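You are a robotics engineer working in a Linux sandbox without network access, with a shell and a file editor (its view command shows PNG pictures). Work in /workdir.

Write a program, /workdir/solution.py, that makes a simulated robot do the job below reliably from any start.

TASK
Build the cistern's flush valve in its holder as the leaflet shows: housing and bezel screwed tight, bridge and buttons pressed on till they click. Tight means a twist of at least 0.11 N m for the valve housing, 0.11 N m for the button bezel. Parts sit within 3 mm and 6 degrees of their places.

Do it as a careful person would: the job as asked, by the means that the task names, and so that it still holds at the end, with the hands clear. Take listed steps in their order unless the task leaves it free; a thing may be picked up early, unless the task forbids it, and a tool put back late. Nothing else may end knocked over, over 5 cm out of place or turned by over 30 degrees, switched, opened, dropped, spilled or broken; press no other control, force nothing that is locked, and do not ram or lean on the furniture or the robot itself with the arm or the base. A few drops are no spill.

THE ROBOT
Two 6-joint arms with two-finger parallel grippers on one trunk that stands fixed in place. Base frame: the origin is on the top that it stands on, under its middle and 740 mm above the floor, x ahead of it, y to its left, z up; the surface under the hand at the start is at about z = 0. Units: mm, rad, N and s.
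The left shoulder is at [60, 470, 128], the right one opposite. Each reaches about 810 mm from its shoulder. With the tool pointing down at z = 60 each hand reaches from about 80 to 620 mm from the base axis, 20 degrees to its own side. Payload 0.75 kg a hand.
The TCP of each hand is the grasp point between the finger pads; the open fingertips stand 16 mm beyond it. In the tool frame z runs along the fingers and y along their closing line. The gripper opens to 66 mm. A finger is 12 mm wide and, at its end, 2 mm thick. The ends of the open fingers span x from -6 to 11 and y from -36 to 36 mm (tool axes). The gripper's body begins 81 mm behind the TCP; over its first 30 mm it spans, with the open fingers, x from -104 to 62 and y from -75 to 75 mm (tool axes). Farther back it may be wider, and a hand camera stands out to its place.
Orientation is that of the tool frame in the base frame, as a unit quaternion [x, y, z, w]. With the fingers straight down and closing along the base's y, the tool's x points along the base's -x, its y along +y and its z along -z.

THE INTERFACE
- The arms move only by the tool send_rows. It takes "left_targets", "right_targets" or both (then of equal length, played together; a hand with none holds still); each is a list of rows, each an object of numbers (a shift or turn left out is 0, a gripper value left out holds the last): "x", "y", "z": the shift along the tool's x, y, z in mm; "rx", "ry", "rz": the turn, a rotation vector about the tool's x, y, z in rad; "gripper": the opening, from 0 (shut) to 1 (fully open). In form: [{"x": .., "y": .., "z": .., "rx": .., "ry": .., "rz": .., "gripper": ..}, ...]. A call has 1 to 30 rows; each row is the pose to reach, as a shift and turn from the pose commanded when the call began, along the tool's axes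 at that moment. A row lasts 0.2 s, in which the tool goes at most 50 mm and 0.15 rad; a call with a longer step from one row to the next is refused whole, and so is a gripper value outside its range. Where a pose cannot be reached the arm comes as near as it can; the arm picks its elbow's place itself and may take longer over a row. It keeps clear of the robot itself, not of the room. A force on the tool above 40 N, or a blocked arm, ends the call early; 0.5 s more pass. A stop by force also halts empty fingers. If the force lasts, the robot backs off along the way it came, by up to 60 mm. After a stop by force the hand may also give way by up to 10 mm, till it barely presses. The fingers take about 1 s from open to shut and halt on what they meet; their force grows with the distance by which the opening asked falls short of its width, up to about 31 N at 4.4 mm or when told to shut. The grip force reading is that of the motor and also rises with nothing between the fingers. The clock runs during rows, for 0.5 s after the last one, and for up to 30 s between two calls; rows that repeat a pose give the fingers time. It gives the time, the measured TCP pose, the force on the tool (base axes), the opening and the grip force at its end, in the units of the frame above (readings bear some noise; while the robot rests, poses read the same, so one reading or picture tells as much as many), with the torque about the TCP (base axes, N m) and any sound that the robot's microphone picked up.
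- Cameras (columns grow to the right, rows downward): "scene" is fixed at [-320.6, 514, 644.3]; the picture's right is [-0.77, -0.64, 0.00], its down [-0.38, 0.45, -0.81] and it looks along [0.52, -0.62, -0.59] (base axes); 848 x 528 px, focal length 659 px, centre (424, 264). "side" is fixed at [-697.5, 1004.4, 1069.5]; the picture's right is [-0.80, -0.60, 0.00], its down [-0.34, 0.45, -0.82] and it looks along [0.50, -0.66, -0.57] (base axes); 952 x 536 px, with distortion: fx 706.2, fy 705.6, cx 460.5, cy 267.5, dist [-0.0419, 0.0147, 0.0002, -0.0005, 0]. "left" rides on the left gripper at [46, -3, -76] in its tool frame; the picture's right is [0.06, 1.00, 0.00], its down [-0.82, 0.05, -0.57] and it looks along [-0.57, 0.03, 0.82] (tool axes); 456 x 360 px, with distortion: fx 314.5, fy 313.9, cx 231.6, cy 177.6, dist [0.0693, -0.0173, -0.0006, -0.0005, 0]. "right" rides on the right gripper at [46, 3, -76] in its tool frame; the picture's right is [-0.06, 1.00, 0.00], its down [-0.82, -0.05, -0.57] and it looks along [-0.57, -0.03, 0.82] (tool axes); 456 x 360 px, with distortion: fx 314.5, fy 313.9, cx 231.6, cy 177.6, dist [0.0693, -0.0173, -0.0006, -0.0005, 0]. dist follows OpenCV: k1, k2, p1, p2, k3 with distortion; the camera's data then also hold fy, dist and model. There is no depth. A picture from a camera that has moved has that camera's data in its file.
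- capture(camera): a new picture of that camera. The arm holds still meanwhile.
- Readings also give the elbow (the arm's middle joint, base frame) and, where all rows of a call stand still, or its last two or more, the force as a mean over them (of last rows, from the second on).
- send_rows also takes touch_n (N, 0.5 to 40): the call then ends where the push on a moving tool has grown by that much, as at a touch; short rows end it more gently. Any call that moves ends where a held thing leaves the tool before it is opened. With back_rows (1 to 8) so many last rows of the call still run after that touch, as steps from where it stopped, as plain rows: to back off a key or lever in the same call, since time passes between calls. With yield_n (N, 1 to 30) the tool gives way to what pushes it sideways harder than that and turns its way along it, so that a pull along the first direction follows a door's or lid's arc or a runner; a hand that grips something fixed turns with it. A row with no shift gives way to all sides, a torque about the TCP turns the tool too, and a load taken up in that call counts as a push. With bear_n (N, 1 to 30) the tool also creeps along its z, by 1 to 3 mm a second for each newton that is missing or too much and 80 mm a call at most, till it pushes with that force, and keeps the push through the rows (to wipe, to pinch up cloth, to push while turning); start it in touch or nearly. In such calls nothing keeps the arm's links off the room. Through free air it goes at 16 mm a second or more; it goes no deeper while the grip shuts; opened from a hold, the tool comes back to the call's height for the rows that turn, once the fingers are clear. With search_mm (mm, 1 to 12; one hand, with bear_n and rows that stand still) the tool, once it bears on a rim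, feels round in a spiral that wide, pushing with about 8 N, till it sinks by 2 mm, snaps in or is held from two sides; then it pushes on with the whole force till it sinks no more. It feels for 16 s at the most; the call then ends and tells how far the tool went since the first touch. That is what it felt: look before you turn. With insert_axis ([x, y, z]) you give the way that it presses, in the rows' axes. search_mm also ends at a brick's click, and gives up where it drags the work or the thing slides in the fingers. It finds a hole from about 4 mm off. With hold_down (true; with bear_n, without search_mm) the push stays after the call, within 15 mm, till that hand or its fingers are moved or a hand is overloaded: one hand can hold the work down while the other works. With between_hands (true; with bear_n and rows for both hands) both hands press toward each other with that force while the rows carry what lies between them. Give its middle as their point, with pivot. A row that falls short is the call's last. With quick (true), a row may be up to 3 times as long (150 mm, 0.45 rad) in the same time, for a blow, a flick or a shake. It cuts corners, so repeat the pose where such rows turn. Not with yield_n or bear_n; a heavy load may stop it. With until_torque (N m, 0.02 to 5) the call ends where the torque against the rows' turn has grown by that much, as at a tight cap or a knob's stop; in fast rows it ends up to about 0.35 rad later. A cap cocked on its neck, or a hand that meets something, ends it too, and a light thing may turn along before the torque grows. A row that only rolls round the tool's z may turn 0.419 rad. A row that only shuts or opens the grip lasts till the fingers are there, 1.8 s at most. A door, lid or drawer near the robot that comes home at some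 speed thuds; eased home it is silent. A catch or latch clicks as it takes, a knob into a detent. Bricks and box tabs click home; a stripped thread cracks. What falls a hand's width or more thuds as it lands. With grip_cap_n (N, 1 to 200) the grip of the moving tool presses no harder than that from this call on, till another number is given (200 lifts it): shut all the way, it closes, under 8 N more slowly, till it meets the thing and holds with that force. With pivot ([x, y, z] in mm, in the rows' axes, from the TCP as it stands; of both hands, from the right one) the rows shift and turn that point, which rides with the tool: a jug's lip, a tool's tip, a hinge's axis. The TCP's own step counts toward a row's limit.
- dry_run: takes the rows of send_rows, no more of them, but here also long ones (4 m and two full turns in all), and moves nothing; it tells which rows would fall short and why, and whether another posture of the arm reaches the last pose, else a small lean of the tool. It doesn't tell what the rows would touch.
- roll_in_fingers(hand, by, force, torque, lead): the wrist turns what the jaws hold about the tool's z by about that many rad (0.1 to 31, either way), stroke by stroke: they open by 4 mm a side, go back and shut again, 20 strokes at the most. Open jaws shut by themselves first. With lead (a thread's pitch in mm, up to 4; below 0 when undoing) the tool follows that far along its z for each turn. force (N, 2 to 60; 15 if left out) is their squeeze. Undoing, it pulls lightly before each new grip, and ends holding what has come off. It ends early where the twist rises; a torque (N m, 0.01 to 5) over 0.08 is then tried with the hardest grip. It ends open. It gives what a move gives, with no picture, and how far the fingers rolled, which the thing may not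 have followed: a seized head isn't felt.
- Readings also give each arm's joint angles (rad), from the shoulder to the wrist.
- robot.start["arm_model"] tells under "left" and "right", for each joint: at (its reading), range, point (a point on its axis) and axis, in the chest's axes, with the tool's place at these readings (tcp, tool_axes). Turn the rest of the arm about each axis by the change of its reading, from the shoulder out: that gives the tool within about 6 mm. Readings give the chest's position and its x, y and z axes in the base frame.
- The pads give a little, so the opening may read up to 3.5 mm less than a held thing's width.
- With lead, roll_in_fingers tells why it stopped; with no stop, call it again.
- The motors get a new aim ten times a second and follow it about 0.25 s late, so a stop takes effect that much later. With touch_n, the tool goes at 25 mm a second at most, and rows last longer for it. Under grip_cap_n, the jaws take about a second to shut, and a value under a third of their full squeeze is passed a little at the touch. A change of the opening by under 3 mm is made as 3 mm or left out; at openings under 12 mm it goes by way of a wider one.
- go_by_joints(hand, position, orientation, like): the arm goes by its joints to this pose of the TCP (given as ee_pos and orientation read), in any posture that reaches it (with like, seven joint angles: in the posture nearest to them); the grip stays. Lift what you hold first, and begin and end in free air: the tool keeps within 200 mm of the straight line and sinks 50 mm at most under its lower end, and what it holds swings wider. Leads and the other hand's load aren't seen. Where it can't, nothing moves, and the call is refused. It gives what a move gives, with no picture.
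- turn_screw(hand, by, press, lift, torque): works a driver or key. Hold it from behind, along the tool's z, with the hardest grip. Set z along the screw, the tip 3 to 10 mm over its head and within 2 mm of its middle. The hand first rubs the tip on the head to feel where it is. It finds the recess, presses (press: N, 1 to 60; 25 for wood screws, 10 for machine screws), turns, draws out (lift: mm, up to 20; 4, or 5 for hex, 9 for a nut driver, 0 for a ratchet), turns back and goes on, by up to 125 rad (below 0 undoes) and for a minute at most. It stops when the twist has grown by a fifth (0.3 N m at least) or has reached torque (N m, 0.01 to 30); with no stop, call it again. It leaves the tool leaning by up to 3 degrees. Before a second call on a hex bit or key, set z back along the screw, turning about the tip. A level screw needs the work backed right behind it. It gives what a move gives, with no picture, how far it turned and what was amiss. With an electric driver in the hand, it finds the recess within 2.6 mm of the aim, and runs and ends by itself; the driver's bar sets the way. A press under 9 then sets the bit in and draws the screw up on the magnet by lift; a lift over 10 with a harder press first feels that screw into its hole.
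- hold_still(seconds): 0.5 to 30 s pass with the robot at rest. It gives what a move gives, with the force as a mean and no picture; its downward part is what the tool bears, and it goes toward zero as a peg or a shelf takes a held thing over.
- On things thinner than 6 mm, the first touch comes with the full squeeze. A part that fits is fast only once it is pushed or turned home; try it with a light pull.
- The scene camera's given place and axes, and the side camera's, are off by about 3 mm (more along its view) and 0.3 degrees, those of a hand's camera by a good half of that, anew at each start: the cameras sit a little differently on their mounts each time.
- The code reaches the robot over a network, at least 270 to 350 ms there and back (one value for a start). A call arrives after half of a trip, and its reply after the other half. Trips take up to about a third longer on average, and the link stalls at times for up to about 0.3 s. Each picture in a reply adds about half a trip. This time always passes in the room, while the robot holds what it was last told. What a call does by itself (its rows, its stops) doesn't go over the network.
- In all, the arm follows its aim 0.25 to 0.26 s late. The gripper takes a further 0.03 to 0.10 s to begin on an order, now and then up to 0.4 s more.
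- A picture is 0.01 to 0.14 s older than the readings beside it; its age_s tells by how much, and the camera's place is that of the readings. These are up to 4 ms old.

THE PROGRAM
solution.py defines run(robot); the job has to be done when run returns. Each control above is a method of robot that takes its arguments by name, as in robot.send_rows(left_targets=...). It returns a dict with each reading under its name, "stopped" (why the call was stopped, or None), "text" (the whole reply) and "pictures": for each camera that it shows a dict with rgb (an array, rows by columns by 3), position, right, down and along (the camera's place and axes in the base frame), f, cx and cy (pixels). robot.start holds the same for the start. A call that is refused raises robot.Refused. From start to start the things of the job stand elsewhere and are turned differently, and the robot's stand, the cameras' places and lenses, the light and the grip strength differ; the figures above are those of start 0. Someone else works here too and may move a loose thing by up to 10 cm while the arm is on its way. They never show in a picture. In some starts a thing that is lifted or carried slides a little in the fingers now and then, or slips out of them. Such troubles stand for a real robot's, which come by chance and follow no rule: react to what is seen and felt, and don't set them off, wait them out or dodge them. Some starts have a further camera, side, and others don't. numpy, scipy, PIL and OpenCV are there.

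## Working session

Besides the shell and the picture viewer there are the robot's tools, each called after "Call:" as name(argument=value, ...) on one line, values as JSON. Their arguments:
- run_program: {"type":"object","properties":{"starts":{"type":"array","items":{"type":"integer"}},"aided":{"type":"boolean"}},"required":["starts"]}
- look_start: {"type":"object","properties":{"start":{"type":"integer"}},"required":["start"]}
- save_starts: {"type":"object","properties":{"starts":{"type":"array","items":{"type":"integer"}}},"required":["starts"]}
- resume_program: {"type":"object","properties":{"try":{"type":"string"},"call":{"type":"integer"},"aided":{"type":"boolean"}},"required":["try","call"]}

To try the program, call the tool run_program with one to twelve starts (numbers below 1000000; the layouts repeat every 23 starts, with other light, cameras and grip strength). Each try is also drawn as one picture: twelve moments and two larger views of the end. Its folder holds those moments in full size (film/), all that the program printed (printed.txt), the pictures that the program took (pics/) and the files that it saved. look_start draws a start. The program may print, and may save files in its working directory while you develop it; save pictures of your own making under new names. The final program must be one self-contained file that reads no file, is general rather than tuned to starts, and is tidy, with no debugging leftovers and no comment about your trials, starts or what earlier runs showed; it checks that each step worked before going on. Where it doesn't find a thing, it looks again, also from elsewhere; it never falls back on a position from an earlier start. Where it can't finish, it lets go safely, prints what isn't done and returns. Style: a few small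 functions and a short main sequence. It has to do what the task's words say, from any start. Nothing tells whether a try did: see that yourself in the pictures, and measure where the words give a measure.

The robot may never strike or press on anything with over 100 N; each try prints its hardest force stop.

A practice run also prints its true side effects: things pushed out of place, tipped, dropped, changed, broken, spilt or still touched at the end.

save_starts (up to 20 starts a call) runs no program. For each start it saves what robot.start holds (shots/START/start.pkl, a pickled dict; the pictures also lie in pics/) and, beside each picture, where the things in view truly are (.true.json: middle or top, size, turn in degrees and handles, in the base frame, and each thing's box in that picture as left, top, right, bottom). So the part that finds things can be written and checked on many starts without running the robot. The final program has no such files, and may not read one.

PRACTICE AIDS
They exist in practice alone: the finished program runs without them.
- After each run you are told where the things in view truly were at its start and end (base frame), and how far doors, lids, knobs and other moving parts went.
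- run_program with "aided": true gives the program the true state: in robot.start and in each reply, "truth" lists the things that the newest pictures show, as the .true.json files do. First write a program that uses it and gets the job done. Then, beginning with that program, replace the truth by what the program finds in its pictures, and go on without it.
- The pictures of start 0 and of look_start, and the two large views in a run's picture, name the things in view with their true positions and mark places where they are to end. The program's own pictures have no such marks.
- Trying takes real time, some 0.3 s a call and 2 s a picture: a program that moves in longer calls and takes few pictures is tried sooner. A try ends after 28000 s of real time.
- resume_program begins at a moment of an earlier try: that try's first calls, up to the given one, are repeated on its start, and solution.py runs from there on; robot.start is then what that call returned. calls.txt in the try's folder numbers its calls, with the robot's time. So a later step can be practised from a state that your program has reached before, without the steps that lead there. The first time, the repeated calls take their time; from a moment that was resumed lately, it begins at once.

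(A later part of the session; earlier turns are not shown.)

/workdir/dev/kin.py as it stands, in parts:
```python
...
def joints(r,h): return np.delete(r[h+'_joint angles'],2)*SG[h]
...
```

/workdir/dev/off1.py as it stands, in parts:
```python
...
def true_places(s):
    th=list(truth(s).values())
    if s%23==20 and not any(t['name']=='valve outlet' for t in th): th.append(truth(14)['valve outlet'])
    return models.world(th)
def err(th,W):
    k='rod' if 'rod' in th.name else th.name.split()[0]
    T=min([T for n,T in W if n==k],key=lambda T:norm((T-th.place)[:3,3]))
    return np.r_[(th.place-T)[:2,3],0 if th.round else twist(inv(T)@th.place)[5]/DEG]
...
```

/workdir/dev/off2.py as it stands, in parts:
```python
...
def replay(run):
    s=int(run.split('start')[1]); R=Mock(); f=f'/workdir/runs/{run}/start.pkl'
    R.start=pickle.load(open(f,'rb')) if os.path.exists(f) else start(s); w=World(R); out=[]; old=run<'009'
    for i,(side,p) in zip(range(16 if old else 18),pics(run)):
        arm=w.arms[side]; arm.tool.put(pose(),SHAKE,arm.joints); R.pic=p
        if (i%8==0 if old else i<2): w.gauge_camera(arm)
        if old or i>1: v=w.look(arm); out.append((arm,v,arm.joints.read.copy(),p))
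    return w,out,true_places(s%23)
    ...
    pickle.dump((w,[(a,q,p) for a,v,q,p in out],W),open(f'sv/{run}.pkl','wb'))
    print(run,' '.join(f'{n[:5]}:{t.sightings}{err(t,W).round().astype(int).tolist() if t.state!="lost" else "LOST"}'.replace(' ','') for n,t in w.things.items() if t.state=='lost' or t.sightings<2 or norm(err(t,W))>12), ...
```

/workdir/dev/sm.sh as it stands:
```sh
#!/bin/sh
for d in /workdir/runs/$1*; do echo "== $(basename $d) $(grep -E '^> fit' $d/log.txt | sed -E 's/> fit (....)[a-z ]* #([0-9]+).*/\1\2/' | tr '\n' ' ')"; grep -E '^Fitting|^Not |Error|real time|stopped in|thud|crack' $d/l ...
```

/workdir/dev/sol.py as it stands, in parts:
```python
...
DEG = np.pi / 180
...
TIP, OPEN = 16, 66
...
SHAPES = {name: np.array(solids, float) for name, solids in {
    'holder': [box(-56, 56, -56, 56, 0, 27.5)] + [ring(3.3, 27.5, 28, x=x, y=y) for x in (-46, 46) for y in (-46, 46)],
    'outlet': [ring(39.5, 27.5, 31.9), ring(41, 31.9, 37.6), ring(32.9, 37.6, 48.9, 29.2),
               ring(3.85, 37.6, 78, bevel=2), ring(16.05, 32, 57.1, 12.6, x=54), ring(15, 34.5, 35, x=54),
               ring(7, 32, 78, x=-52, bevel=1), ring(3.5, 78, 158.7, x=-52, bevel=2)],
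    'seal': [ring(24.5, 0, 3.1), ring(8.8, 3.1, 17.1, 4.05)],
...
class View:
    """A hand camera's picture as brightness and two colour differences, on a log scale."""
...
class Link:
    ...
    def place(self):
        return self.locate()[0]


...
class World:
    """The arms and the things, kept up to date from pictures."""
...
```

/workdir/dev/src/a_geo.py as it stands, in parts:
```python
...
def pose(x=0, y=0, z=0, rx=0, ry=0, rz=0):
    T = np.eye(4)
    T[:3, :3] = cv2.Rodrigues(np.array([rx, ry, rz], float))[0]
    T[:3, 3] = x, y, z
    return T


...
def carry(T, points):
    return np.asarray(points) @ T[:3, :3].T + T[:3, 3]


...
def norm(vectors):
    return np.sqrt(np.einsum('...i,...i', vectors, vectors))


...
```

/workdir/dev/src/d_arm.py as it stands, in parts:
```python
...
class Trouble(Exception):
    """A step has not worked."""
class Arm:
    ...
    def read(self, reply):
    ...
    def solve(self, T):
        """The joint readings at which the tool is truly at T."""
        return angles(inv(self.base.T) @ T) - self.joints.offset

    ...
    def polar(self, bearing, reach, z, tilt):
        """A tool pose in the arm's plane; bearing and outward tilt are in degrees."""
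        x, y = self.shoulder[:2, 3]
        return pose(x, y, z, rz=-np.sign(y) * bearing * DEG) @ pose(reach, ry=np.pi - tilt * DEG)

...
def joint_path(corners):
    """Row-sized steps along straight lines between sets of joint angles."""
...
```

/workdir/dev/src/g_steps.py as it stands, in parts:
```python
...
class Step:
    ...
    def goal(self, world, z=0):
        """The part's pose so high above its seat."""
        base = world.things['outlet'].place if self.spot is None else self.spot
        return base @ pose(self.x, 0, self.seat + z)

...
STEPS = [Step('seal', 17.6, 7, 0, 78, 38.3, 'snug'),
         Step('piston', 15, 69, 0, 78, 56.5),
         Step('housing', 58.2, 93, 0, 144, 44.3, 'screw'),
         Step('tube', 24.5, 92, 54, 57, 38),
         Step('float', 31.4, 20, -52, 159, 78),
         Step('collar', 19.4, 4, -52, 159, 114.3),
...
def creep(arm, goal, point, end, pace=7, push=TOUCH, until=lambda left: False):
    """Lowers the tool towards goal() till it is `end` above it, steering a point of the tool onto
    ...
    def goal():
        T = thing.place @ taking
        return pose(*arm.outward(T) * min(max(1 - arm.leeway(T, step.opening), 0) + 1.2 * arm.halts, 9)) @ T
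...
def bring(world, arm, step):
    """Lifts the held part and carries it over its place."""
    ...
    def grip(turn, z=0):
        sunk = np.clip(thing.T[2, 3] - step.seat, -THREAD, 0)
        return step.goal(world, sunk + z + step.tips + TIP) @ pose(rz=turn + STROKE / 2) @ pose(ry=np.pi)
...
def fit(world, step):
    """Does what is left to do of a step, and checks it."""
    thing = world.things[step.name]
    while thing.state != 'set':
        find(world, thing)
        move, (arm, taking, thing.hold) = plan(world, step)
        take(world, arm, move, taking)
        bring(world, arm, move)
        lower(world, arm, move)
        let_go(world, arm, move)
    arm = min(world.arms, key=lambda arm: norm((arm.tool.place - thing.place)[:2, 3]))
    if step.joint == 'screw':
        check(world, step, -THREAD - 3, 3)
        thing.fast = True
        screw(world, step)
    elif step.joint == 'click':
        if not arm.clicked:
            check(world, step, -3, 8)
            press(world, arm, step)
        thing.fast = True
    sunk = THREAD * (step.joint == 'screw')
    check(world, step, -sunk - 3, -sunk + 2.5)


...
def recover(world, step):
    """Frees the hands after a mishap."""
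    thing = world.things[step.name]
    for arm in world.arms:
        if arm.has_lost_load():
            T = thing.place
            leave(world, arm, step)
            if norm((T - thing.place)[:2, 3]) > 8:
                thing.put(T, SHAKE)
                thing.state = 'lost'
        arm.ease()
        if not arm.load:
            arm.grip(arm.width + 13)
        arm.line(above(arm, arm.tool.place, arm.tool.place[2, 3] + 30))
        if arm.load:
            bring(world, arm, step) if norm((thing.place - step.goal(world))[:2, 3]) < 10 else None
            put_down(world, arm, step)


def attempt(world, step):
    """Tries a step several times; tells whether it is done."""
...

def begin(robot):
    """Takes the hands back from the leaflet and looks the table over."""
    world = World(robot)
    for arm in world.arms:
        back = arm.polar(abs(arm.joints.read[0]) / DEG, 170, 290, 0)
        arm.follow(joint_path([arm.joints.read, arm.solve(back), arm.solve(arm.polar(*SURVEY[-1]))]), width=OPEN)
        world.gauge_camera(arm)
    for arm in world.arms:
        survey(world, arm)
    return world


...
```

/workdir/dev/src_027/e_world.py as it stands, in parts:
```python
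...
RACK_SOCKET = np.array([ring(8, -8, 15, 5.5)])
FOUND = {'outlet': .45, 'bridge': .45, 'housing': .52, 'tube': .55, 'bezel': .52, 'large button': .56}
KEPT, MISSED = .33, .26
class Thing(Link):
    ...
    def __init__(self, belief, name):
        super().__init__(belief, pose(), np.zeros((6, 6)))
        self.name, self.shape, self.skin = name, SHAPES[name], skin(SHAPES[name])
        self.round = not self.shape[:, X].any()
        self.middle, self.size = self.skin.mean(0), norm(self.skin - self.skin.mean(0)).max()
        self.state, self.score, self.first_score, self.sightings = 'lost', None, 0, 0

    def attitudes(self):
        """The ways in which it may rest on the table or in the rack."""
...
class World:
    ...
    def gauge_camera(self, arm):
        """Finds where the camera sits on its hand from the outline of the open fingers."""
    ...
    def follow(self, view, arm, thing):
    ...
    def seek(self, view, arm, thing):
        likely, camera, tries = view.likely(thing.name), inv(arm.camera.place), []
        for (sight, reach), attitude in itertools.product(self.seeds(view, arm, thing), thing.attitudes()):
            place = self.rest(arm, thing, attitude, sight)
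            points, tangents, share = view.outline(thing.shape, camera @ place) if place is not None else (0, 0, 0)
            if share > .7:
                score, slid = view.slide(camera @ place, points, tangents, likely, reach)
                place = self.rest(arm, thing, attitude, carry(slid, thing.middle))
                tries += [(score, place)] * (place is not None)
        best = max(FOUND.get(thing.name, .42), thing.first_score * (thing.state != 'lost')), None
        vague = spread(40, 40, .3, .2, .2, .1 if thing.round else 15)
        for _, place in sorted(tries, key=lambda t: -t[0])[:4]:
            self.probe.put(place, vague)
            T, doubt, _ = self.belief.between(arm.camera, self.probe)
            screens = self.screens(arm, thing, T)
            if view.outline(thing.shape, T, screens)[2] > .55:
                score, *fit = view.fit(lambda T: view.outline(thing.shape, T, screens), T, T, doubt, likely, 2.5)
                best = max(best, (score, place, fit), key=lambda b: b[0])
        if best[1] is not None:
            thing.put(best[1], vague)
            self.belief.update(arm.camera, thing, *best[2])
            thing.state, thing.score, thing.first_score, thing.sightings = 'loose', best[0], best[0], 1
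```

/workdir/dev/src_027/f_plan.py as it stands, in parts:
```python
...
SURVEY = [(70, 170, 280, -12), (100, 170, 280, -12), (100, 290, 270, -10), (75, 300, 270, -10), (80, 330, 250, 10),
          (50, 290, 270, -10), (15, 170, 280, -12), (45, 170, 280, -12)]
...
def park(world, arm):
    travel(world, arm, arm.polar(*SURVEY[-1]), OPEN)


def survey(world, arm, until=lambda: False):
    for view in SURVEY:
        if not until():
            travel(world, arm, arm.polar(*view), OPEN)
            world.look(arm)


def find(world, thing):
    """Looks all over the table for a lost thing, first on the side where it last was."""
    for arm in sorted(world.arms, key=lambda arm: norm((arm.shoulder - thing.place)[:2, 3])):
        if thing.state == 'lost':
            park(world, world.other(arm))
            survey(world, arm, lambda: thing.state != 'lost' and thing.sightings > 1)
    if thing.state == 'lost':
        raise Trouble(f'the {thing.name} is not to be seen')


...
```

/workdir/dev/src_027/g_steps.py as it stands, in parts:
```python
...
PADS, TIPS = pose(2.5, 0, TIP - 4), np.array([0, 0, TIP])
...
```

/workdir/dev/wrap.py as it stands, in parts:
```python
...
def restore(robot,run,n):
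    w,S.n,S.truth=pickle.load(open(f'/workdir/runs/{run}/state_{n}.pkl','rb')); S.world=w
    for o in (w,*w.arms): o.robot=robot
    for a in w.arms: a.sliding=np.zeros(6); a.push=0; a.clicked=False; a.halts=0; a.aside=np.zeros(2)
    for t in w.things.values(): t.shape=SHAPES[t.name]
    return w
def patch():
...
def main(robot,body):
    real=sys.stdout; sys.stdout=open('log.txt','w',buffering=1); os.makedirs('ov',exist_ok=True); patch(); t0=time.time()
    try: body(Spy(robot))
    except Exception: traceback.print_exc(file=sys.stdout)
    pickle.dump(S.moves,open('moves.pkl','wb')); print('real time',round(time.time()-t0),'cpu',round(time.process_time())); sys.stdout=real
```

```bash
cd /workdir/dev; export OMP_NUM_THREADS=1; cat off1.py | head -40; cat > t7.py <<'E'
"""scores of true and false seek candidates"""
import sys
from off2 import *
rec=[]
fit0=View.fit; seek0=World.seek; cur=[None]
def seek(w,view,arm,thing):
    cur[0]=(w,arm,thing)
    try: seek0(w,view,arm,thing)
    finally: cur[0]=None
def fit(v,*a):
    r=fit0(v,*a)
    if cur[0]:
        w,arm,t=cur[0]; P=arm.camera.place@r[1]; key='rod' if 'rod' in t.name else t.name
        d=min(norm((carry(T,t.middle)-carry(P,t.middle))[:2]) for n,T in cur[1] if key in n)
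        rec.append((t.name,r[0],d,cur[2]))
    return r
World.seek=seek; View.fit=fit
for run in sys.argv[2:]:
    cur[1:]=true_places(int(run.split('start')[1])%23),run
    w,out,W=replay(run)
    print(run,' '.join(f'{n[:5]}:{t.sightings}{err(t,W).round().astype(int).tolist() if t.state!="lost" else "LOST"}'.replace(' ','') for n,t in w.things.items() if t.state=='lost' or t.sightings<2 or norm(err(t,W))>12),flush=True)
pickle.dump(rec,open(sys.argv[1],'wb'))
E
cat > t8.py <<'E'
import pickle,numpy as np
rec=pickle.load(open('o1.pkl','rb'))+pickle.load(open('o2.pkl','rb'))
for n in sorted({r[0] for r in rec}):
    best={}
    for m,s,d,run in rec:
        if m==n and d<30: best[run]=max(best.get(run,0),s)
    print(n,'true',np.round(sorted(best.values())[:5],2),'false',np.round(sorted(s for m,s,d,run in rec if m==n and d>=30)[-5:],2))
E
L=$(ls sv | sed 's/.pkl//'); (python t7.py o1.pkl $(echo "$L" | head -7) > o1.txt &  python t7.py o2.pkl $(echo "$L" | tail -7) > o2.txt; wait); cat o1.txt o2.txt; python t8.py
```

```text
import sys,time
from common import *
from sol import *
import models
np.set_printoptions(precision=1,suppress=True,linewidth=200)
class Mock:
    def capture(s,camera): return {'pictures':{camera:s.pic}}
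def true_places(s):
    th=list(truth(s).values())
    if s%23==20 and not any(t['name']=='valve outlet' for t in th): th.append(truth(14)['valve outlet'])
    return models.world(th)
def err(th,W):
    k='rod' if 'rod' in th.name else th.name.split()[0]
    T=min([T for n,T in W if n==k],key=lambda T:norm((T-th.place)[:3,3]))
    return np.r_[(th.place-T)[:2,3],0 if th.round else twist(inv(T)@th.place)[5]/DEG]
if __name__=='__main__':
  verbose='-v' in sys.argv
  for s in [int(a) for a in sys.argv[1:] if a!='-v']:
    t0=time.time(); R=Mock(); R.start=start(s); w=World(R); D=pickle.load(open(f'../runs/008_start{s}/data.pkl','rb')); W=true_places(s); ev=[]
    for i,l in enumerate(D['log']):
        for a in w.arms: a.read(l['r'])
        arm=w.arms[l['h']=='right']; arm.tool.put(pose(),SHAKE,arm.joints); R.pic=l['pic']
        if i%8==0: ev.append('gauge %.2f'%w.gauge_camera(arm))
        before={n:(t.state,t.sightings) for n,t in w.things.items()}
        w.look(arm)
        for n,t in w.things.items():
            if t.state=='lost' and before[n][0]!='lost': ev.append(f'{i}:-{n}')
            elif t.state!='lost' and t.sightings==1 and t.score and norm(err(t,W))>60: ev.append(f'{i}:false {n} {t.score:.2f} {t.place[:2,3]}')
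        if verbose: print(i,' '.join(f'{n[:5]}{"+" if t.sightings==1 else ":"}{t.score:.2f}'+(f'/{t.surprise:.0f}/{t.debug[1]:.0f}' if t.sightings>1 else '') for n,t in w.things.items() if t.score is not None))
    print('==',s,'%.0fs'%(time.time()-t0),ev,[a.joints.offset[3:]/DEG for a in w.arms])
    print('  ',' '.join(f'{n[:5]}:{t.sightings}{err(t,W).round().astype(int).tolist() if t.state!="lost" else "LOST"}'.replace(' ','') for n,t in w.things.items()))Traceback (most recent call last):
  File "/workdir/dev/t7.py", line 20, in <module>
    w,out,W=replay(run)
            ~~~~~~^^^^^
  File "/workdir/dev/off2.py", line 17, in replay
    if old or i>1: v=w.look(arm); out.append((arm,v,arm.joints.read.copy(),p))
                     ~~~~~~^^^^^
  File "/workdir/dev/sol.py", line 620, in look
    self.seek(view, arm, thing)
    ~~~~~~~~~^^^^^^^^^^^^^^^^^^
  File "/workdir/dev/t7.py", line 8, in seek
    try: seek0(w,view,arm,thing)
         ~~~~~^^^^^^^^^^^^^^^^^^
  File "/workdir/dev/sol.py", line 714, in seek
    score, *fit = view.fit(lambda T: view.outline(thing.shape, T, screens), T, T, doubt, likely, 2.5)
                  ~~~~~~~~^^^^^^^^^^^^^^^^^^^^^^^^^^^^^^^^^^^^^^^^^^^^^^^^^^^^^^^^^^^^^^^^^^^^^^^^^^^
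  File "/workdir/dev/t7.py", line 14, in fit
    d=min(norm((carry(T,t.middle)-carry(P,t.middle))[:2]) for n,T in cur[1] if key in n)
ValueError: min() iterable argument is empty
Traceback (most recent call last):
  File "/workdir/dev/t7.py", line 20, in <module>
    w,out,W=replay(run)
            ~~~~~~^^^^^
  File "/workdir/dev/off2.py", line 17, in replay
    if old or i>1: v=w.look(arm); out.append((arm,v,arm.joints.read.copy(),p))
                     ~~~~~~^^^^^
  File "/workdir/dev/sol.py", line 620, in look
    self.seek(view, arm, thing)
    ~~~~~~~~~^^^^^^^^^^^^^^^^^^
  File "/workdir/dev/t7.py", line 8, in seek
    try: seek0(w,view,arm,thing)
         ~~~~~^^^^^^^^^^^^^^^^^^
  File "/workdir/dev/sol.py", line 714, in seek
    score, *fit = view.fit(lambda T: view.outline(thing.shape, T, screens), T, T, doubt, likely, 2.5)
                  ~~~~~~~~^^^^^^^^^^^^^^^^^^^^^^^^^^^^^^^^^^^^^^^^^^^^^^^^^^^^^^^^^^^^^^^^^^^^^^^^^^^
  File "/workdir/dev/t7.py", line 14, in fit
    d=min(norm((carry(T,t.middle)-carry(P,t.middle))[:2]) for n,T in cur[1] if key in n)
ValueError: min() iterable argument is empty
Traceback (most recent call last):
  File "/workdir/dev/t8.py", line 5, in <module>
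    for m,s,d,run in rec:
        ^^^^^^^^^
ValueError: too many values to unpack (expected 4)
```

```bash
cd /workdir/dev; export OMP_NUM_THREADS=1; sed -i "s/key='rod' if 'rod' in t.name else t.name/key='rod' if 'rod' in t.name else t.name.split()[0]/" t7.py; cat > sc.sh <<'E'
export OMP_NUM_THREADS=1; cd /workdir/dev; L=${@:-$(ls sv | sed 's/.pkl//')}; L=$(echo $L | tr ' ' '\n'); (python t7.py o1.pkl $(echo "$L" | sed -n '1~2p') > o1.txt &  python t7.py o2.pkl $(echo "$L" | sed -n '2~2p') > o2.txt; wait); cat o1.txt o2.txt; python t8.py
E
sh sc.sh
```

```text
008_start1 
008_start14 
008_start20 
008_start3 
008_start6 
027_start1 
027_start3 
008_start10 
008_start2 small:1[-1,-1,0]
008_start21 small:1[-1,1,0]
008_start4 small:1[4,-2,0]
008_start8 
027_start2 small:1[0,0,0]
027_start8 
bezel true [0.55 0.6  0.6  0.6  0.61] false [0.25 0.26 0.27 0.58 0.63]
bridge true [0.45 0.46 0.48 0.48 0.48] false [0.26 0.26 0.26 0.26 0.27]
collar true [0.53 0.59 0.59 0.6  0.62] false [0.19 0.2  0.21 0.23 0.23]
first rod true [0.52 0.52 0.52 0.52 0.53] false [0.11 0.13 0.14 0.14 0.15]
float true [0.7  0.73 0.73 0.73 0.74] false [0.33 0.33 0.33 0.33 0.33]
housing true [0.59 0.62 0.64 0.65 0.65] false [0.27 0.28 0.33 0.39 0.49]
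large button true [0.58 0.59 0.61 0.62 0.64] false [0.47 0.47 0.49 0.5  0.53]
outlet true [0.35 0.5  0.51 0.51 0.52] false [0.44 0.45 0.46 0.46 0.47]
piston true [0.55 0.63 0.64 0.64 0.64] false [0.07 0.09 0.14]
seal true [0.65 0.67 0.67 0.68 0.7 ] false []
second rod true [0.42 0.44 0.45 0.45 0.46] false [0.14 0.15 0.19 0.2  0.21]
small button true [0.59 0.61 0.62 0.63 0.66] false [0.32 0.32 0.33 0.33 0.34]
tube true [0.6  0.61 0.61 0.67 0.67] false [0.39 0.41 0.46 0.47 0.47]
```

```bash
cd /workdir/dev; python - <<'E'
import pickle,numpy as np
rec=pickle.load(open('o1.pkl','rb'))+pickle.load(open('o2.pkl','rb'))
for m,s,d,run in rec:
    if d>=30 and s>.4 and m!='large button' or m=='large button' and d>30 and s>.46: print(m,round(s,2),round(d),run)
print([(round(s,2),round(d),run) for m,s,d,run in rec if m=='outlet' and s>.3 and run.endswith('20')])
E
```

```text
large button 0.47 417 008_start20
large button 0.47 417 008_start20
tube 0.46 108 008_start20
tube 0.41 107 008_start20
bezel 0.63 30 008_start20
bezel 0.58 30 008_start20
outlet 0.46 38 027_start1
outlet 0.46 38 027_start1
outlet 0.43 37 027_start1
housing 0.49 627 027_start1
large button 0.47 429 008_start4
tube 0.47 633 008_start8
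large button 0.49 659 008_start8
outlet 0.47 34 027_start2
outlet 0.45 36 027_start2
outlet 0.4 34 027_start2
outlet 0.43 34 027_start2
outlet 0.44 41 027_start8
outlet 0.44 41 027_start8
large button 0.46 374 027_start8
tube 0.47 299 027_start8
large button 0.53 356 027_start8
large button 0.5 368 027_start8
[(np.float64(0.51), 15, '008_start20'), (np.float64(0.41), 25, '008_start20'), (np.float64(0.52), 15, '008_start20'), (np.float64(0.42), 28, '008_start20')]
```

```bash
cd /workdir/dev; cat > ed.py <<'E'
def sub(fn,a,b,c=1):
    s=open('/workdir/dev/src/'+fn).read(); assert s.count(a)>=1,(fn,a); assert c!=1 or s.count(a)==1,(fn,a,s.count(a)); open('/workdir/dev/src/'+fn,'w').write(s.replace(a,b))
E
python - <<'E'
from ed import sub
sub('e_world.py',"FOUND = {'outlet': .45, 'bridge': .45, 'housing': .52, 'tube': .55, 'bezel': .52, 'large button': .56}","FOUND = {'housing': .52, 'tube': .53, 'bezel': .45, 'large button': .56}")
sub('e_world.py',"best = max(FOUND.get(thing.name, .42), thing.first_score","best = max(thing.least_score, thing.first_score")
sub('e_world.py',"""'lost', None, 0, 0
""","""'lost', None, 0, 0
        self.least_score = FOUND.get(name, .38)
""")
sub('f_plan.py',"""    if thing.state == 'lost':
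        raise Trouble(f'the {thing.name} is not to be seen')""","""    if thing.state == 'lost':
        thing.least_score = max(.9 * thing.least_score, KEPT)
        raise Trouble(f'the {thing.name} is not to be seen')""")
sub('g_steps.py',"""        find(world, thing)
""","""        find(world, world.things['outlet'])
        find(world, thing)
""")
sub('g_steps.py',"""        if arm.load:
            bring(world, arm, step) if norm((thing.place - step.goal(world))[:2, 3]) < 10 else None
            put_down""","""        if arm.load and norm((thing.place - step.goal(world))[:2, 3]) < 10:
            bring(world, arm, step)
        if arm.load:
            put_down""")
s=open('src/g_steps.py').read(); i=s.index('def begin(robot)')
open('src/g_steps.py','w').write(s[:i]+'''def look_round(world):
    """Takes the hands back from the leaflet and looks the table over."""
    for arm in world.arms:
        back = arm.polar(abs(arm.joints.read[0]) / DEG, 170, 290, 0)
        arm.follow(joint_path([arm.joints.read, arm.solve(back), arm.solve(arm.polar(*SURVEY[-1]))]), width=OPEN)
        world.gauge_camera(arm)
    for arm in world.arms:
        survey(world, arm)


def stand_clear(world, arm):
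    """Sets down what the hand still holds, right where it is, and takes the hand away."""
    if arm.load:
        floor = pose(z=-arm.load.place[2, 3]) @ arm.tool.place
        creep(arm, lambda: floor, TIPS, -3, 11)
        arm.load = None
        arm.grip(OPEN)
    park(world, arm)


def run(robot):
    world = World(robot)
    with contextlib.suppress(Trouble):
        look_round(world)
    undone = [step.name for step in itertools.dropwhile(lambda step: attempt(world, step), STEPS)]
    for arm in world.arms:
        with contextlib.suppress(Trouble):
            stand_clear(world, arm)
    print(f"Not done: {', '.join(undone)}." if undone else 'The flush valve is built.')
''')
s=open('wrap.py').read()
s=s.replace("patch(); t0=time.time()","patch(); t0=time.time(); pickle.dump(robot.start,open('start.pkl','wb'))")
s=s.replace("a.aside=np.zeros(2)","a.aside=np.zeros(2); a.read(a.reply)")
s=s.replace("t.shape=SHAPES[t.name]","t.shape=SHAPES[t.name]; t.least_score=FOUND.get(t.name,.38)")
open('wrap.py','w').write(s)
E
sed -i "s/'^Fitting|^Not |/'^Fitting|^Not |^The flush|/" sm.sh; sh mk.sh; sh full.sh; python -c "import sol"
```

```text
(no output)
```

Call:
run_program(starts=[46,51,52,53,54,56,58,59,60,65,66,67], aided=true)

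```text
start 46: the program ran to its end; ended at 1144 s after 633 calls; force stops 0; side effects: none; picture: runs/028_start46/film.png
truly, at the start (base frame, mm): rubber seal middle [89.0, 183.0, 9.0], turned -86.0 degrees; valve piston middle [-16.0, 140.0, 44.0], turned -103.0 degrees; overflow tube middle [170.0, -242.0, 63.0], turned -90.0 degrees; float middle [198.0, 109.0, 18.0], turned -89.0 degrees; stop collar middle [167.0, 282.0, 7.0], turned -62.0 degrees; push rod middle [170.0, -152.0, 30.0], turned -90.0 degrees; push rod middle [170.0, -192.0, 30.0], turned -90.0 degrees; valve housing middle [76.0, 263.0, 55.0], turned -92.0 degrees; valve bridge middle [71.0, -193.0, 17.0], turned -82.0 degrees; button bezel middle [244.0, -350.0, 22.0], turned -86.0 degrees; large flush button middle [-43.0, -236.0, 11.0], turned -56.0 degrees; small flush button middle [162.0, -386.0, 11.0], turned -129.0 degrees; leaflet middle [452.0, 127.0, 133.0], turned -74.0 degrees; valve outlet middle [130.0, -6.0, 81.0], turned -90.0 degrees
truly, at the end (base frame, mm): rubber seal middle [131.0, 0.0, 47.0], turned -39.0 degrees; valve piston middle [130.0, -1.0, 100.0], turned -61.0 degrees; overflow tube middle [127.0, -55.0, 93.0], turned -63.0 degrees; float middle [134.0, 51.0, 96.0], turned -114.0 degrees; stop collar middle [134.0, 51.0, 121.0], turned -94.0 degrees; push rod middle [132.0, 9.0, 174.0], turned -81.0 degrees; push rod middle [130.0, -11.0, 174.0], turned -60.0 degrees; valve housing middle [131.0, -1.0, 93.0], turned -98.0 degrees; valve bridge middle [130.0, -5.0, 157.0], turned -94.0 degrees; button bezel middle [131.0, -1.0, 184.0], turned -22.0 degrees; large flush button middle [130.0, -10.0, 207.0], turned -93.0 degrees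; small flush button middle [131.0, 12.0, 207.0], turned -94.0 degrees; leaflet middle [452.0, 127.0, 133.0], turned -74.0 degrees; valve outlet middle [130.0, -6.0, 81.0], turned -93.0 degrees

start 51: the program ran to its end; ended at 1030 s after 601 calls; force stops 0; side effects: none; picture: runs/028_start51/film.png
truly, at the start (base frame, mm): rubber seal middle [252.0, 48.0, 9.0], turned -116.0 degrees; valve piston middle [49.0, 178.0, 44.0], turned -79.0 degrees; overflow tube middle [170.0, -242.0, 63.0], turned -90.0 degrees; float middle [129.0, 125.0, 18.0], turned -70.0 degrees; stop collar middle [91.0, 350.0, 7.0], turned -60.0 degrees; push rod middle [170.0, -152.0, 30.0], turned -90.0 degrees; push rod middle [170.0, -192.0, 30.0], turned -90.0 degrees; valve housing middle [-18.0, 248.0, 55.0], turned -89.0 degrees; valve bridge middle [71.0, -159.0, 17.0], turned -75.0 degrees; button bezel middle [295.0, -336.0, 22.0], turned -99.0 degrees; large flush button middle [142.0, -319.0, 11.0], turned -82.0 degrees; small flush button middle [68.0, -300.0, 11.0], turned -122.0 degrees; leaflet middle [466.0, 29.0, 133.0], turned -85.0 degrees; valve outlet middle [130.0, -5.0, 81.0], turned -90.0 degrees
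truly, at the end (base frame, mm): rubber seal middle [131.0, 0.0, 47.0], turned -129.0 degrees; valve piston middle [131.0, 0.0, 100.0], turned -67.0 degrees; overflow tube middle [128.0, -53.0, 93.0], turned -64.0 degrees; float middle [134.0, 52.0, 96.0], turned -119.0 degrees; stop collar middle [134.0, 52.0, 121.0], turned 100.0 degrees; push rod middle [130.0, -10.0, 174.0], turned -81.0 degrees; push rod middle [131.0, 10.0, 174.0], turned -82.0 degrees; valve housing middle [131.0, 0.0, 93.0], turned -57.0 degrees; valve bridge middle [130.0, -5.0, 157.0], turned -93.0 degrees; button bezel middle [131.0, 0.0, 184.0], turned -34.0 degrees; large flush button middle [130.0, -9.0, 207.0], turned -93.0 degrees; small flush button middle [131.0, 12.0, 207.0], turned -93.0 degrees; valve outlet middle [130.0, -6.0, 81.0], turned -93.0 degrees

start 52: the program ran to its end; ended at 1118 s after 625 calls; force stops 0; side effects: none; picture: runs/028_start52/film.png
truly, at the start (base frame, mm): rubber seal middle [101.0, -121.0, 9.0], turned 114.0 degrees; valve piston middle [212.0, -102.0, 44.0], turned 73.0 degrees; overflow tube middle [130.0, 242.0, 63.0], turned 90.0 degrees; float middle [203.0, -228.0, 18.0], turned 107.0 degrees; stop collar middle [26.0, -321.0, 7.0], turned 107.0 degrees; push rod middle [130.0, 152.0, 30.0], turned 90.0 degrees; push rod middle [130.0, 192.0, 30.0], turned 90.0 degrees; valve housing middle [292.0, -272.0, 55.0], turned 70.0 degrees; valve bridge middle [270.0, 109.0, 17.0], turned 93.0 degrees; button bezel middle [162.0, 335.0, 22.0], turned 64.0 degrees; large flush button middle [318.0, 229.0, 11.0], turned 129.0 degrees; small flush button middle [325.0, 291.0, 11.0], turned 93.0 degrees; valve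 outlet middle [170.0, 5.0, 81.0], turned 90.0 degrees
truly, at the end (base frame, mm): rubber seal middle [169.0, 0.0, 47.0], turned 179.0 degrees; valve piston middle [169.0, 1.0, 100.0], turned 54.0 degrees; overflow tube middle [172.0, 54.0, 93.0], turned 68.0 degrees; float middle [165.0, -51.0, 96.0], turned 138.0 degrees; stop collar middle [165.0, -51.0, 121.0], turned 111.0 degrees; push rod middle [168.0, -10.0, 174.0], turned 119.0 degrees; push rod middle [170.0, 11.0, 174.0], turned 74.0 degrees; valve housing middle [169.0, 1.0, 93.0], turned 102.0 degrees; valve bridge middle [169.0, 5.0, 157.0], turned 86.0 degrees; button bezel middle [169.0, 1.0, 184.0], turned 32.0 degrees; large flush button middle [170.0, 10.0, 207.0], turned 87.0 degrees; small flush button middle [168.0, -12.0, 207.0], turned 86.0 degrees; valve outlet middle [169.0, 6.0, 81.0], turned 86.0 degrees

start 53: the program ran to its end; ended at 1211 s after 670 calls; force stops 1, the hardest at 40 N; side effects: none; picture: runs/028_start53/film.png
truly, at the start (base frame, mm): rubber seal middle [61.0, 111.0, 9.0], turned -87.0 degrees; valve piston middle [26.0, 204.0, 44.0], turned -63.0 degrees; overflow tube middle [170.0, -242.0, 63.0], turned -90.0 degrees; float middle [165.0, 188.0, 18.0], turned -124.0 degrees; stop collar middle [239.0, 278.0, 7.0], turned -109.0 degrees; push rod middle [170.0, -152.0, 30.0], turned -90.0 degrees; push rod middle [170.0, -192.0, 30.0], turned -90.0 degrees; valve housing middle [29.0, 318.0, 55.0], turned -60.0 degrees; valve bridge middle [-17.0, -131.0, 17.0], turned -84.0 degrees; button bezel middle [282.0, -285.0, 22.0], turned -98.0 degrees; large flush button middle [71.0, -307.0, 11.0], turned -49.0 degrees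; small flush button middle [180.0, -378.0, 11.0], turned -87.0 degrees; leaflet middle [380.0, 4.0, 133.0], turned -102.0 degrees; valve outlet middle [130.0, -6.0, 81.0], turned -90.0 degrees
truly, at the end (base frame, mm): rubber seal middle [130.0, 0.0, 47.0], turned -83.0 degrees; valve piston middle [130.0, -1.0, 100.0], turned -53.0 degrees; overflow tube middle [128.0, -54.0, 93.0], turned -63.0 degrees; float middle [134.0, 52.0, 96.0], turned -143.0 degrees; stop collar middle [134.0, 51.0, 121.0], turned -154.0 degrees; push rod middle [130.0, -11.0, 174.0], turned -82.0 degrees; push rod middle [131.0, 9.0, 174.0], turned -82.0 degrees; valve housing middle [131.0, -1.0, 93.0], turned -43.0 degrees; valve bridge middle [130.0, -5.0, 157.0], turned -93.0 degrees; button bezel middle [131.0, -1.0, 184.0], turned -68.0 degrees; large flush button middle [130.0, -10.0, 207.0], turned -93.0 degrees; small flush button middle [131.0, 11.0, 207.0], turned -93.0 degrees; valve outlet middle [130.0, -6.0, 81.0], turned -93.0 degrees; leaflet middle [389.0, 17.0, 133.0], turned -100.0 degrees

start 54: the program ran to its end; ended at 789 s after 327 calls; force stops 0; side effects: none; picture: runs/028_start54/film.png
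truly, at the start (base frame, mm): rubber seal middle [119.0, 197.0, 9.0], turned -62.0 degrees; valve piston middle [44.0, 104.0, 44.0], turned -86.0 degrees; overflow tube middle [170.0, -192.0, 63.0], turned -90.0 degrees; float middle [103.0, 275.0, 18.0], turned -112.0 degrees; stop collar middle [277.0, 394.0, 7.0], turned -93.0 degrees; push rod middle [170.0, -102.0, 30.0], turned -90.0 degrees; push rod middle [170.0, -142.0, 30.0], turned -90.0 degrees; valve housing middle [-20.0, 196.0, 55.0], turned -126.0 degrees; valve bridge middle [64.0, -149.0, 17.0], turned -85.0 degrees; button bezel middle [199.0, -266.0, 22.0], turned -83.0 degrees; large flush button middle [-39.0, -164.0, 11.0], turned -77.0 degrees; small flush button middle [26.0, -272.0, 11.0], turned -88.0 degrees; leaflet middle [383.0, -74.0, 133.0], turned -80.0 degrees; valve outlet middle [130.0, 44.0, 81.0], turned -90.0 degrees
truly, at the end (base frame, mm): rubber seal middle [129.0, 52.0, 47.0], turned -81.0 degrees; valve piston middle [44.0, 104.0, 44.0], turned -86.0 degrees; overflow tube middle [170.0, -192.0, 63.0], turned -90.0 degrees; float middle [103.0, 275.0, 18.0], turned -112.0 degrees; stop collar middle [277.0, 394.0, 7.0], turned -93.0 degrees; push rod middle [170.0, -102.0, 30.0], turned -90.0 degrees; push rod middle [170.0, -142.0, 30.0], turned -90.0 degrees; valve housing middle [-20.0, 196.0, 55.0], turned -126.0 degrees; valve bridge middle [64.0, -149.0, 17.0], turned -85.0 degrees; button bezel middle [199.0, -266.0, 22.0], turned -83.0 degrees; large flush button middle [-39.0, -164.0, 11.0], turned -77.0 degrees; small flush button middle [26.0, -272.0, 11.0], turned -88.0 degrees; leaflet middle [383.0, -74.0, 133.0], turned -80.0 degrees; valve outlet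 middle [129.0, 46.0, 81.0], turned -90.0 degrees

start 56: the program ran to its end; ended at 772 s after 329 calls; force stops 0; side effects: none; picture: runs/028_start56/film.png
truly, at the start (base frame, mm): rubber seal middle [217.0, -239.0, 9.0], turned 96.0 degrees; valve piston middle [297.0, -185.0, 44.0], turned 88.0 degrees; overflow tube middle [130.0, 142.0, 63.0], turned 90.0 degrees; float middle [132.0, -269.0, 18.0], turned 120.0 degrees; stop collar middle [192.0, -372.0, 7.0], turned 67.0 degrees; push rod middle [130.0, 52.0, 30.0], turned 90.0 degrees; push rod middle [130.0, 92.0, 30.0], turned 90.0 degrees; valve housing middle [267.0, -392.0, 55.0], turned 112.0 degrees; valve bridge middle [302.0, 100.0, 17.0], turned 89.0 degrees; button bezel middle [34.0, 259.0, 22.0], turned 72.0 degrees; large flush button middle [177.0, 228.0, 11.0], turned 92.0 degrees; small flush button middle [252.0, 193.0, 11.0], turned 100.0 degrees; valve outlet middle [170.0, -94.0, 81.0], turned 90.0 degrees
truly, at the end (base frame, mm): rubber seal middle [169.0, -99.0, 47.0], turned 88.0 degrees; valve piston middle [297.0, -185.0, 44.0], turned 88.0 degrees; overflow tube middle [130.0, 142.0, 63.0], turned 90.0 degrees; float middle [132.0, -269.0, 18.0], turned 120.0 degrees; stop collar middle [192.0, -372.0, 7.0], turned 67.0 degrees; push rod middle [130.0, 52.0, 30.0], turned 90.0 degrees; push rod middle [130.0, 92.0, 30.0], turned 90.0 degrees; valve housing middle [267.0, -392.0, 55.0], turned 112.0 degrees; valve bridge middle [302.0, 100.0, 17.0], turned 89.0 degrees; button bezel middle [34.0, 259.0, 22.0], turned 72.0 degrees; large flush button middle [177.0, 228.0, 11.0], turned 92.0 degrees; small flush button middle [252.0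, 193.0, 11.0], turned 100.0 degrees; valve outlet middle [169.0, -93.0, 81.0], turned 89.0 degrees

start 58: the program ran to its end; ended at 1964 s after 1200 calls; force stops 1, the hardest at 40 N; side effects: none; picture: runs/028_start58/film.png
truly, at the start (base frame, mm): rubber seal middle [40.0, 101.0, 9.0], turned -68.0 degrees; valve piston middle [68.0, 187.0, 44.0], turned -112.0 degrees; overflow tube middle [170.0, -192.0, 63.0], turned -90.0 degrees; float middle [158.0, 291.0, 18.0], turned -56.0 degrees; stop collar middle [259.0, 321.0, 7.0], turned -96.0 degrees; push rod middle [170.0, -102.0, 30.0], turned -90.0 degrees; push rod middle [170.0, -142.0, 30.0], turned -90.0 degrees; valve housing middle [-16.0, 307.0, 55.0], turned -83.0 degrees; valve bridge middle [-5.0, -137.0, 17.0], turned -72.0 degrees; button bezel middle [139.0, -301.0, 22.0], turned -57.0 degrees; large flush button middle [33.0, -265.0, 11.0], turned -90.0 degrees; small flush button middle [61.0, -325.0, 11.0], turned -83.0 degrees; leaflet middle [362.0, 42.0, 133.0], turned -83.0 degrees; valve outlet middle [130.0, 44.0, 81.0], turned -90.0 degrees
truly, at the end (base frame, mm): rubber seal middle [130.0, 52.0, 47.0], turned -35.0 degrees; valve piston middle [130.0, 51.0, 100.0], turned -100.0 degrees; overflow tube middle [128.0, -3.0, 93.0], turned -76.0 degrees; float middle [132.0, 103.0, 96.0], turned -89.0 degrees; stop collar middle [132.0, 103.0, 121.0], turned -145.0 degrees; push rod middle [130.0, 42.0, 174.0], turned -80.0 degrees; push rod middle [130.0, 61.0, 174.0], turned -80.0 degrees; valve housing middle [130.0, 51.0, 93.0], turned -40.0 degrees; valve bridge middle [130.0, 46.0, 157.0], turned -92.0 degrees; button bezel middle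 [130.0, 51.0, 184.0], turned -40.0 degrees; large flush button middle [189.0, 174.0, 11.0], turned 88.0 degrees; small flush button middle [129.0, 64.0, 207.0], turned -79.0 degrees; valve outlet middle [130.0, 46.0, 81.0], turned -92.0 degrees; leaflet middle [374.0, 26.0, 133.0], turned -86.0 degrees

start 59: the program ran to its end; ended at 886 s after 496 calls; force stops 0; side effects: none; picture: runs/028_start59/film.png
truly, at the start (base frame, mm): rubber seal middle [175.0, 146.0, 9.0], turned -79.0 degrees; valve piston middle [100.0, 181.0, 44.0], turned -91.0 degrees; overflow tube middle [170.0, -242.0, 63.0], turned -90.0 degrees; float middle [305.0, 212.0, 18.0], turned -73.0 degrees; stop collar middle [272.0, 328.0, 7.0], turned -88.0 degrees; push rod middle [170.0, -152.0, 30.0], turned -90.0 degrees; push rod middle [170.0, -192.0, 30.0], turned -90.0 degrees; valve housing middle [40.0, 315.0, 55.0], turned -80.0 degrees; valve bridge middle [-6.0, -159.0, 17.0], turned -85.0 degrees; button bezel middle [216.0, -362.0, 22.0], turned -118.0 degrees; large flush button middle [86.0, -173.0, 11.0], turned -90.0 degrees; small flush button middle [100.0, -339.0, 11.0], turned -75.0 degrees; leaflet middle [386.0, -121.0, 133.0], turned -95.0 degrees; valve outlet middle [130.0, -6.0, 81.0], turned -90.0 degrees
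truly, at the end (base frame, mm): rubber seal middle [131.0, 0.0, 47.0], turned -85.0 degrees; valve piston middle [131.0, 0.0, 100.0], turned -90.0 degrees; overflow tube middle [128.0, -54.0, 93.0], turned -64.0 degrees; float middle [305.0, 212.0, 18.0], turned -73.0 degrees; stop collar middle [272.0, 328.0, 7.0], turned -88.0 degrees; push rod middle [170.0, -152.0, 30.0], turned -90.0 degrees; push rod middle [170.0, -192.0, 30.0], turned -90.0 degrees; valve housing middle [131.0, 0.0, 93.0], turned -52.0 degrees; valve bridge middle [-6.0, -159.0, 17.0], turned -85.0 degrees; button bezel middle [216.0, -362.0, 22.0], turned -118.0 degrees; large flush button middle [86.0, -173.0, 11.0], turned -90.0 degrees; small flush button middle [100.0, -339.0, 11.0], turned -75.0 degrees; leaflet middle [386.0, -121.0, 133.0], turned -95.0 degrees; valve outlet middle [131.0, -6.0, 81.0], turned -93.0 degrees

start 60: the program ran to its end; ended at 892 s after 505 calls; force stops 0; side effects: none; picture: runs/028_start60/film.png
truly, at the start (base frame, mm): rubber seal middle [143.0, 101.0, 9.0], turned -66.0 degrees; valve piston middle [-13.0, 90.0, 44.0], turned -65.0 degrees; overflow tube middle [170.0, -292.0, 63.0], turned -90.0 degrees; float middle [227.0, 128.0, 18.0], turned -101.0 degrees; stop collar middle [242.0, 269.0, 7.0], turned -81.0 degrees; push rod middle [170.0, -202.0, 30.0], turned -90.0 degrees; push rod middle [170.0, -242.0, 30.0], turned -90.0 degrees; valve housing middle [75.0, 198.0, 55.0], turned -119.0 degrees; valve bridge middle [28.0, -175.0, 17.0], turned -97.0 degrees; button bezel middle [229.0, -371.0, 22.0], turned -66.0 degrees; large flush button middle [-15.0, -286.0, 11.0], turned -106.0 degrees;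 small flush button middle [78.0, -309.0, 11.0], turned -91.0 degrees
truly, at the end (base frame, mm): rubber seal middle [131.0, -51.0, 47.0], turned 139.0 degrees; valve piston middle [130.0, -51.0, 100.0], turned -127.0 degrees; overflow tube middle [126.0, -175.0, 13.0], turned 0.0 degrees; float middle [227.0, 128.0, 18.0], turned -101.0 degrees; stop collar middle [242.0, 269.0, 7.0], turned -81.0 degrees; push rod middle [170.0, -202.0, 30.0], turned -90.0 degrees; push rod middle [170.0, -242.0, 30.0], turned -90.0 degrees; valve housing middle [130.0, -51.0, 93.0], turned 103.0 degrees; valve bridge middle [28.0, -175.0, 17.0], turned -97.0 degrees; button bezel middle [229.0, -371.0, 22.0], turned -66.0 degrees; large flush button middle [-15.0, -286.0, 11.0], turned -106.0 degrees; small flush button middle [78.0, -309.0, 11.0], turned -91.0 degrees; valve outlet middle [127.0, -47.0, 81.0], turned 131.0 degrees

start 65: the program ran to its end; ended at 890 s after 365 calls; force stops 0; side effects: none; picture: runs/028_start65/film.png
truly, at the start (base frame, mm): rubber seal middle [128.0, 124.0, 9.0], turned -77.0 degrees; valve piston middle [-25.0, 141.0, 44.0], turned -66.0 degrees; overflow tube middle [170.0, -242.0, 63.0], turned -90.0 degrees; float middle [165.0, 186.0, 18.0], turned -95.0 degrees; stop collar middle [81.0, 349.0, 7.0], turned -103.0 degrees; push rod middle [170.0, -152.0, 30.0], turned -90.0 degrees; push rod middle [170.0, -192.0, 30.0], turned -90.0 degrees; valve housing middle [57.0, 254.0, 55.0], turned -102.0 degrees; valve bridge middle [-5.0, -132.0, 17.0], turned -66.0 degrees; button bezel middle [151.0, -353.0, 22.0], turned -57.0 degrees; large flush button middle [57.0, -271.0, 11.0], turned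 -99.0 degrees; small flush button middle [4.0, -337.0, 11.0], turned -124.0 degrees; leaflet middle [388.0, 99.0, 133.0], turned -104.0 degrees; valve outlet middle [130.0, -5.0, 81.0], turned -90.0 degrees
truly, at the end (base frame, mm): rubber seal middle [129.0, 1.0, 47.0], turned -83.0 degrees; valve piston middle [-25.0, 141.0, 44.0], turned -66.0 degrees; overflow tube middle [170.0, -242.0, 63.0], turned -90.0 degrees; float middle [165.0, 186.0, 18.0], turned -95.0 degrees; stop collar middle [81.0, 349.0, 7.0], turned -103.0 degrees; push rod middle [170.0, -152.0, 30.0], turned -90.0 degrees; push rod middle [170.0, -192.0, 30.0], turned -90.0 degrees; valve housing middle [57.0, 254.0, 55.0], turned -102.0 degrees; valve bridge middle [-5.0, -132.0, 17.0], turned -66.0 degrees; button bezel middle [151.0, -353.0, 22.0], turned -57.0 degrees; large flush button middle [57.0, -271.0, 11.0], turned -99.0 degrees; small flush button middle [4.0, -337.0, 11.0], turned -124.0 degrees; leaflet middle [388.0, 99.0, 133.0], turned -104.0 degrees; valve outlet middle [129.0, -5.0, 81.0], turned -89.0 degrees

start 66: the program ran to its end; ended at 806 s after 331 calls; force stops 0; side effects: none; picture: runs/028_start66/film.png
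truly, at the start (base frame, mm): rubber seal middle [171.0, 60.0, 9.0], turned -115.0 degrees; valve piston middle [52.0, 96.0, 44.0], turned -101.0 degrees; overflow tube middle [170.0, -292.0, 63.0], turned -90.0 degrees; float middle [123.0, 157.0, 18.0], turned -104.0 degrees; stop collar middle [110.0, 318.0, 7.0], turned -98.0 degrees; push rod middle [170.0, -202.0, 30.0], turned -90.0 degrees; push rod middle [170.0, -242.0, 30.0], turned -90.0 degrees; valve housing middle [23.0, 262.0, 55.0], turned -111.0 degrees; valve bridge middle [9.0, -145.0, 17.0], turned -69.0 degrees; button bezel middle [227.0, -412.0, 22.0], turned -101.0 degrees; large flush button middle [89.0, -266.0, 11.0], turned -99.0 degrees; small flush button middle [83.0, -315.0, 11.0], turned -121.0 degrees
truly, at the end (base frame, mm): rubber seal middle [130.0, -48.0, 47.0], turned -84.0 degrees; valve piston middle [52.0, 96.0, 44.0], turned -101.0 degrees; overflow tube middle [170.0, -292.0, 63.0], turned -90.0 degrees; float middle [123.0, 157.0, 18.0], turned -104.0 degrees; stop collar middle [110.0, 318.0, 7.0], turned -98.0 degrees; push rod middle [170.0, -202.0, 30.0], turned -90.0 degrees; push rod middle [170.0, -242.0, 30.0], turned -90.0 degrees; valve housing middle [23.0, 262.0, 55.0], turned -111.0 degrees; valve bridge middle [9.0, -145.0, 17.0], turned -69.0 degrees; button bezel middle [227.0, -412.0, 22.0], turned -101.0 degrees; large flush button middle [89.0, -266.0, 11.0], turned -99.0 degrees; small flush button middle [83.0, -315.0, 11.0], turned -121.0 degrees; valve outlet middle [130.0, -54.0, 81.0], turned -91.0 degrees

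start 67: the program ran to its end; ended at 1169 s after 694 calls; force stops 0; side effects: none; picture: runs/028_start67/film.png
truly, at the start (base frame, mm): rubber seal middle [88.0, 199.0, 9.0], turned -113.0 degrees; valve piston middle [-26.0, 121.0, 44.0], turned -102.0 degrees; overflow tube middle [170.0, -192.0, 63.0], turned -90.0 degrees; float middle [156.0, 187.0, 18.0], turned -87.0 degrees; stop collar middle [26.0, 333.0, 7.0], turned -112.0 degrees; push rod middle [170.0, -102.0, 30.0], turned -90.0 degrees; push rod middle [170.0, -142.0, 30.0], turned -90.0 degrees; valve housing middle [88.0, 317.0, 55.0], turned -97.0 degrees; valve bridge middle [69.0, -133.0, 17.0], turned -94.0 degrees; button bezel middle [139.0, -295.0, 22.0], turned -97.0 degrees; large flush button middle [-35.0, -176.0, 11.0], turned -51.0 degrees; small flush button middle [-30.0, -339.0, 11.0], turned -117.0 degrees; leaflet middle [374.0, -22.0, 133.0], turned -80.0 degrees; valve outlet middle [130.0, 44.0, 81.0], turned -90.0 degrees
truly, at the end (base frame, mm): rubber seal middle [131.0, 51.0, 47.0], turned -86.0 degrees; valve piston middle [131.0, 50.0, 100.0], turned -46.0 degrees; overflow tube middle [127.0, -4.0, 93.0], turned -64.0 degrees; float middle [134.0, 102.0, 96.0], turned -121.0 degrees; stop collar middle [134.0, 102.0, 121.0], turned -103.0 degrees; push rod middle [131.0, 40.0, 174.0], turned -82.0 degrees; push rod middle [132.0, 60.0, 174.0], turned -82.0 degrees; valve housing middle [131.0, 50.0, 93.0], turned -113.0 degrees; valve bridge middle [131.0, 45.0, 157.0], turned -94.0 degrees; button bezel middle [131.0, 50.0, 184.0], turned -69.0 degrees; large flush button middle [-35.0, -176.0, 11.0], turned -51.0 degrees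; small flush button middle [-30.0, -339.0, 11.0], turned -117.0 degrees; valve outlet middle [131.0, 45.0, 81.0], turned -94.0 degrees; leaflet middle [374.0, -22.0, 133.0], turned -80.0 degrees
```

```bash
cd /workdir/dev; sh sm.sh 028
```

```text
== 028_start46 seal36 pist73 hous105 tube211 floa241 coll281 brid314 firs351 seco381 beze411 smal519 larg599 
 1 The flush valve is built.
 1 real time 1920 cpu 134
== 028_start51 seal36 pist73 hous106 tube211 floa242 coll282 brid314 firs351 seco381 beze413 smal531 larg566 
 1 The flush valve is built.
 1 real time 1601 cpu 112
== 028_start52 seal36 seal45 pist82 hous112 tube212 floa244 coll284 brid317 firs366 seco396 beze426 smal540 larg589 
 1 Fitting the seal: the seal is not where it was.
 1 The flush valve is built.
 1 real time 1882 cpu 127
== 028_start53 seal36 pist77 hous111 tube216 floa249 coll289 brid321 firs378 seco409 beze440 smal555 larg628 
 1 ! 65 send_rows {'txt': 'stops so far: 1, the hardest at 40 N'} stopped in row 3 (left hand): the force on the tool passed its limit at 40 N (the readings are from afte
 1 The flush valve is built.
 1 real time 1893 cpu 138
== 028_start54 seal36 pist84 pist124 pist164 pist205 pist245 pist285 
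 6 Fitting the piston: the outlet is not to be seen.
 1 Not done: piston, housing, tube, float, collar, bridge, first rod, second rod, bezel, small button, large button.
 1 real time 1225 cpu 326
== 028_start56 seal1 pist87 pist127 pist167 pist207 pist247 pist287 
 1 ! 1 send_rows {'txt': 'stops so far: 1'} stopped in row 19 (left hand): the arm was blocked (upper arm on something outside); the commanded pose is now the measured on
 6 Fitting the piston: the outlet is not to be seen.
 1 Not done: piston, housing, tube, float, collar, bridge, first rod, second rod, bezel, small button, large button.
 1 real time 1220 cpu 321
== 028_start58 seal36 seal46 pist89 hous118 tube225 floa256 coll294 brid327 firs380 seco411 beze448 smal574 larg652 larg746 larg839 larg925 larg1014 larg1105 
 1 Fitting the seal: the seal is not where it was.
 1 ! 648 send_rows {'heard': 'snap', 'txt': 'stops so far: 1, the hardest at 40 N'} stopped in row 3 (right hand): the force on the tool passed its limit at 40 N (the rea
 6 Fitting the large button: the large button does not go into its place.
 1 Not done: large button.
 1 real time 3402 cpu 225
== 028_start59 seal36 pist84 hous112 tube222 floa254 floa294 floa334 floa374 floa414 floa454 
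 6 Fitting the float: the float is not to be seen.
 1 Not done: float, collar, bridge, first rod, second rod, bezel, small button, large button.
 1 real time 1166 cpu 128
== 028_start60 seal36 pist79 pist116 hous151 tube263 tube302 tube342 tube382 tube422 tube463 
 1 Fitting the piston: no free way for the left hand.
 1 Fitting the tube: the tube is not seen in its place.
 5 Fitting the tube: the tube is not to be seen.
 1 Not done: tube, float, collar, bridge, first rod, second rod, bezel, small button, large button.
 1 real time 1105 cpu 120
== 028_start65 seal36 seal85 pist123 pist163 pist203 pist243 pist283 pist323 
 1 Fitting the seal: the seal does not sit in its place.
 6 Fitting the piston: the outlet is not to be seen.
 1 Not done: piston, housing, tube, float, collar, bridge, first rod, second rod, bezel, small button, large button.
 1 real time 1363 cpu 369
== 028_start66 seal36 pist88 pist128 pist169 pist209 pist249 pist289 
 6 Fitting the piston: the outlet is not to be seen.
 1 Not done: piston, housing, tube, float, collar, bridge, first rod, second rod, bezel, small button, large button.
 1 real time 1298 cpu 350
== 028_start67 seal36 pist72 hous101 tube199 floa230 coll273 brid304 firs357 seco388 beze421 smal538 smal563 smal590 smal615 smal640 smal665 
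 6 Fitting the small button: the fingers have come down on something at the small button.
 1 Not done: small button, large button.
 1 real time 1743 cpu 113
```

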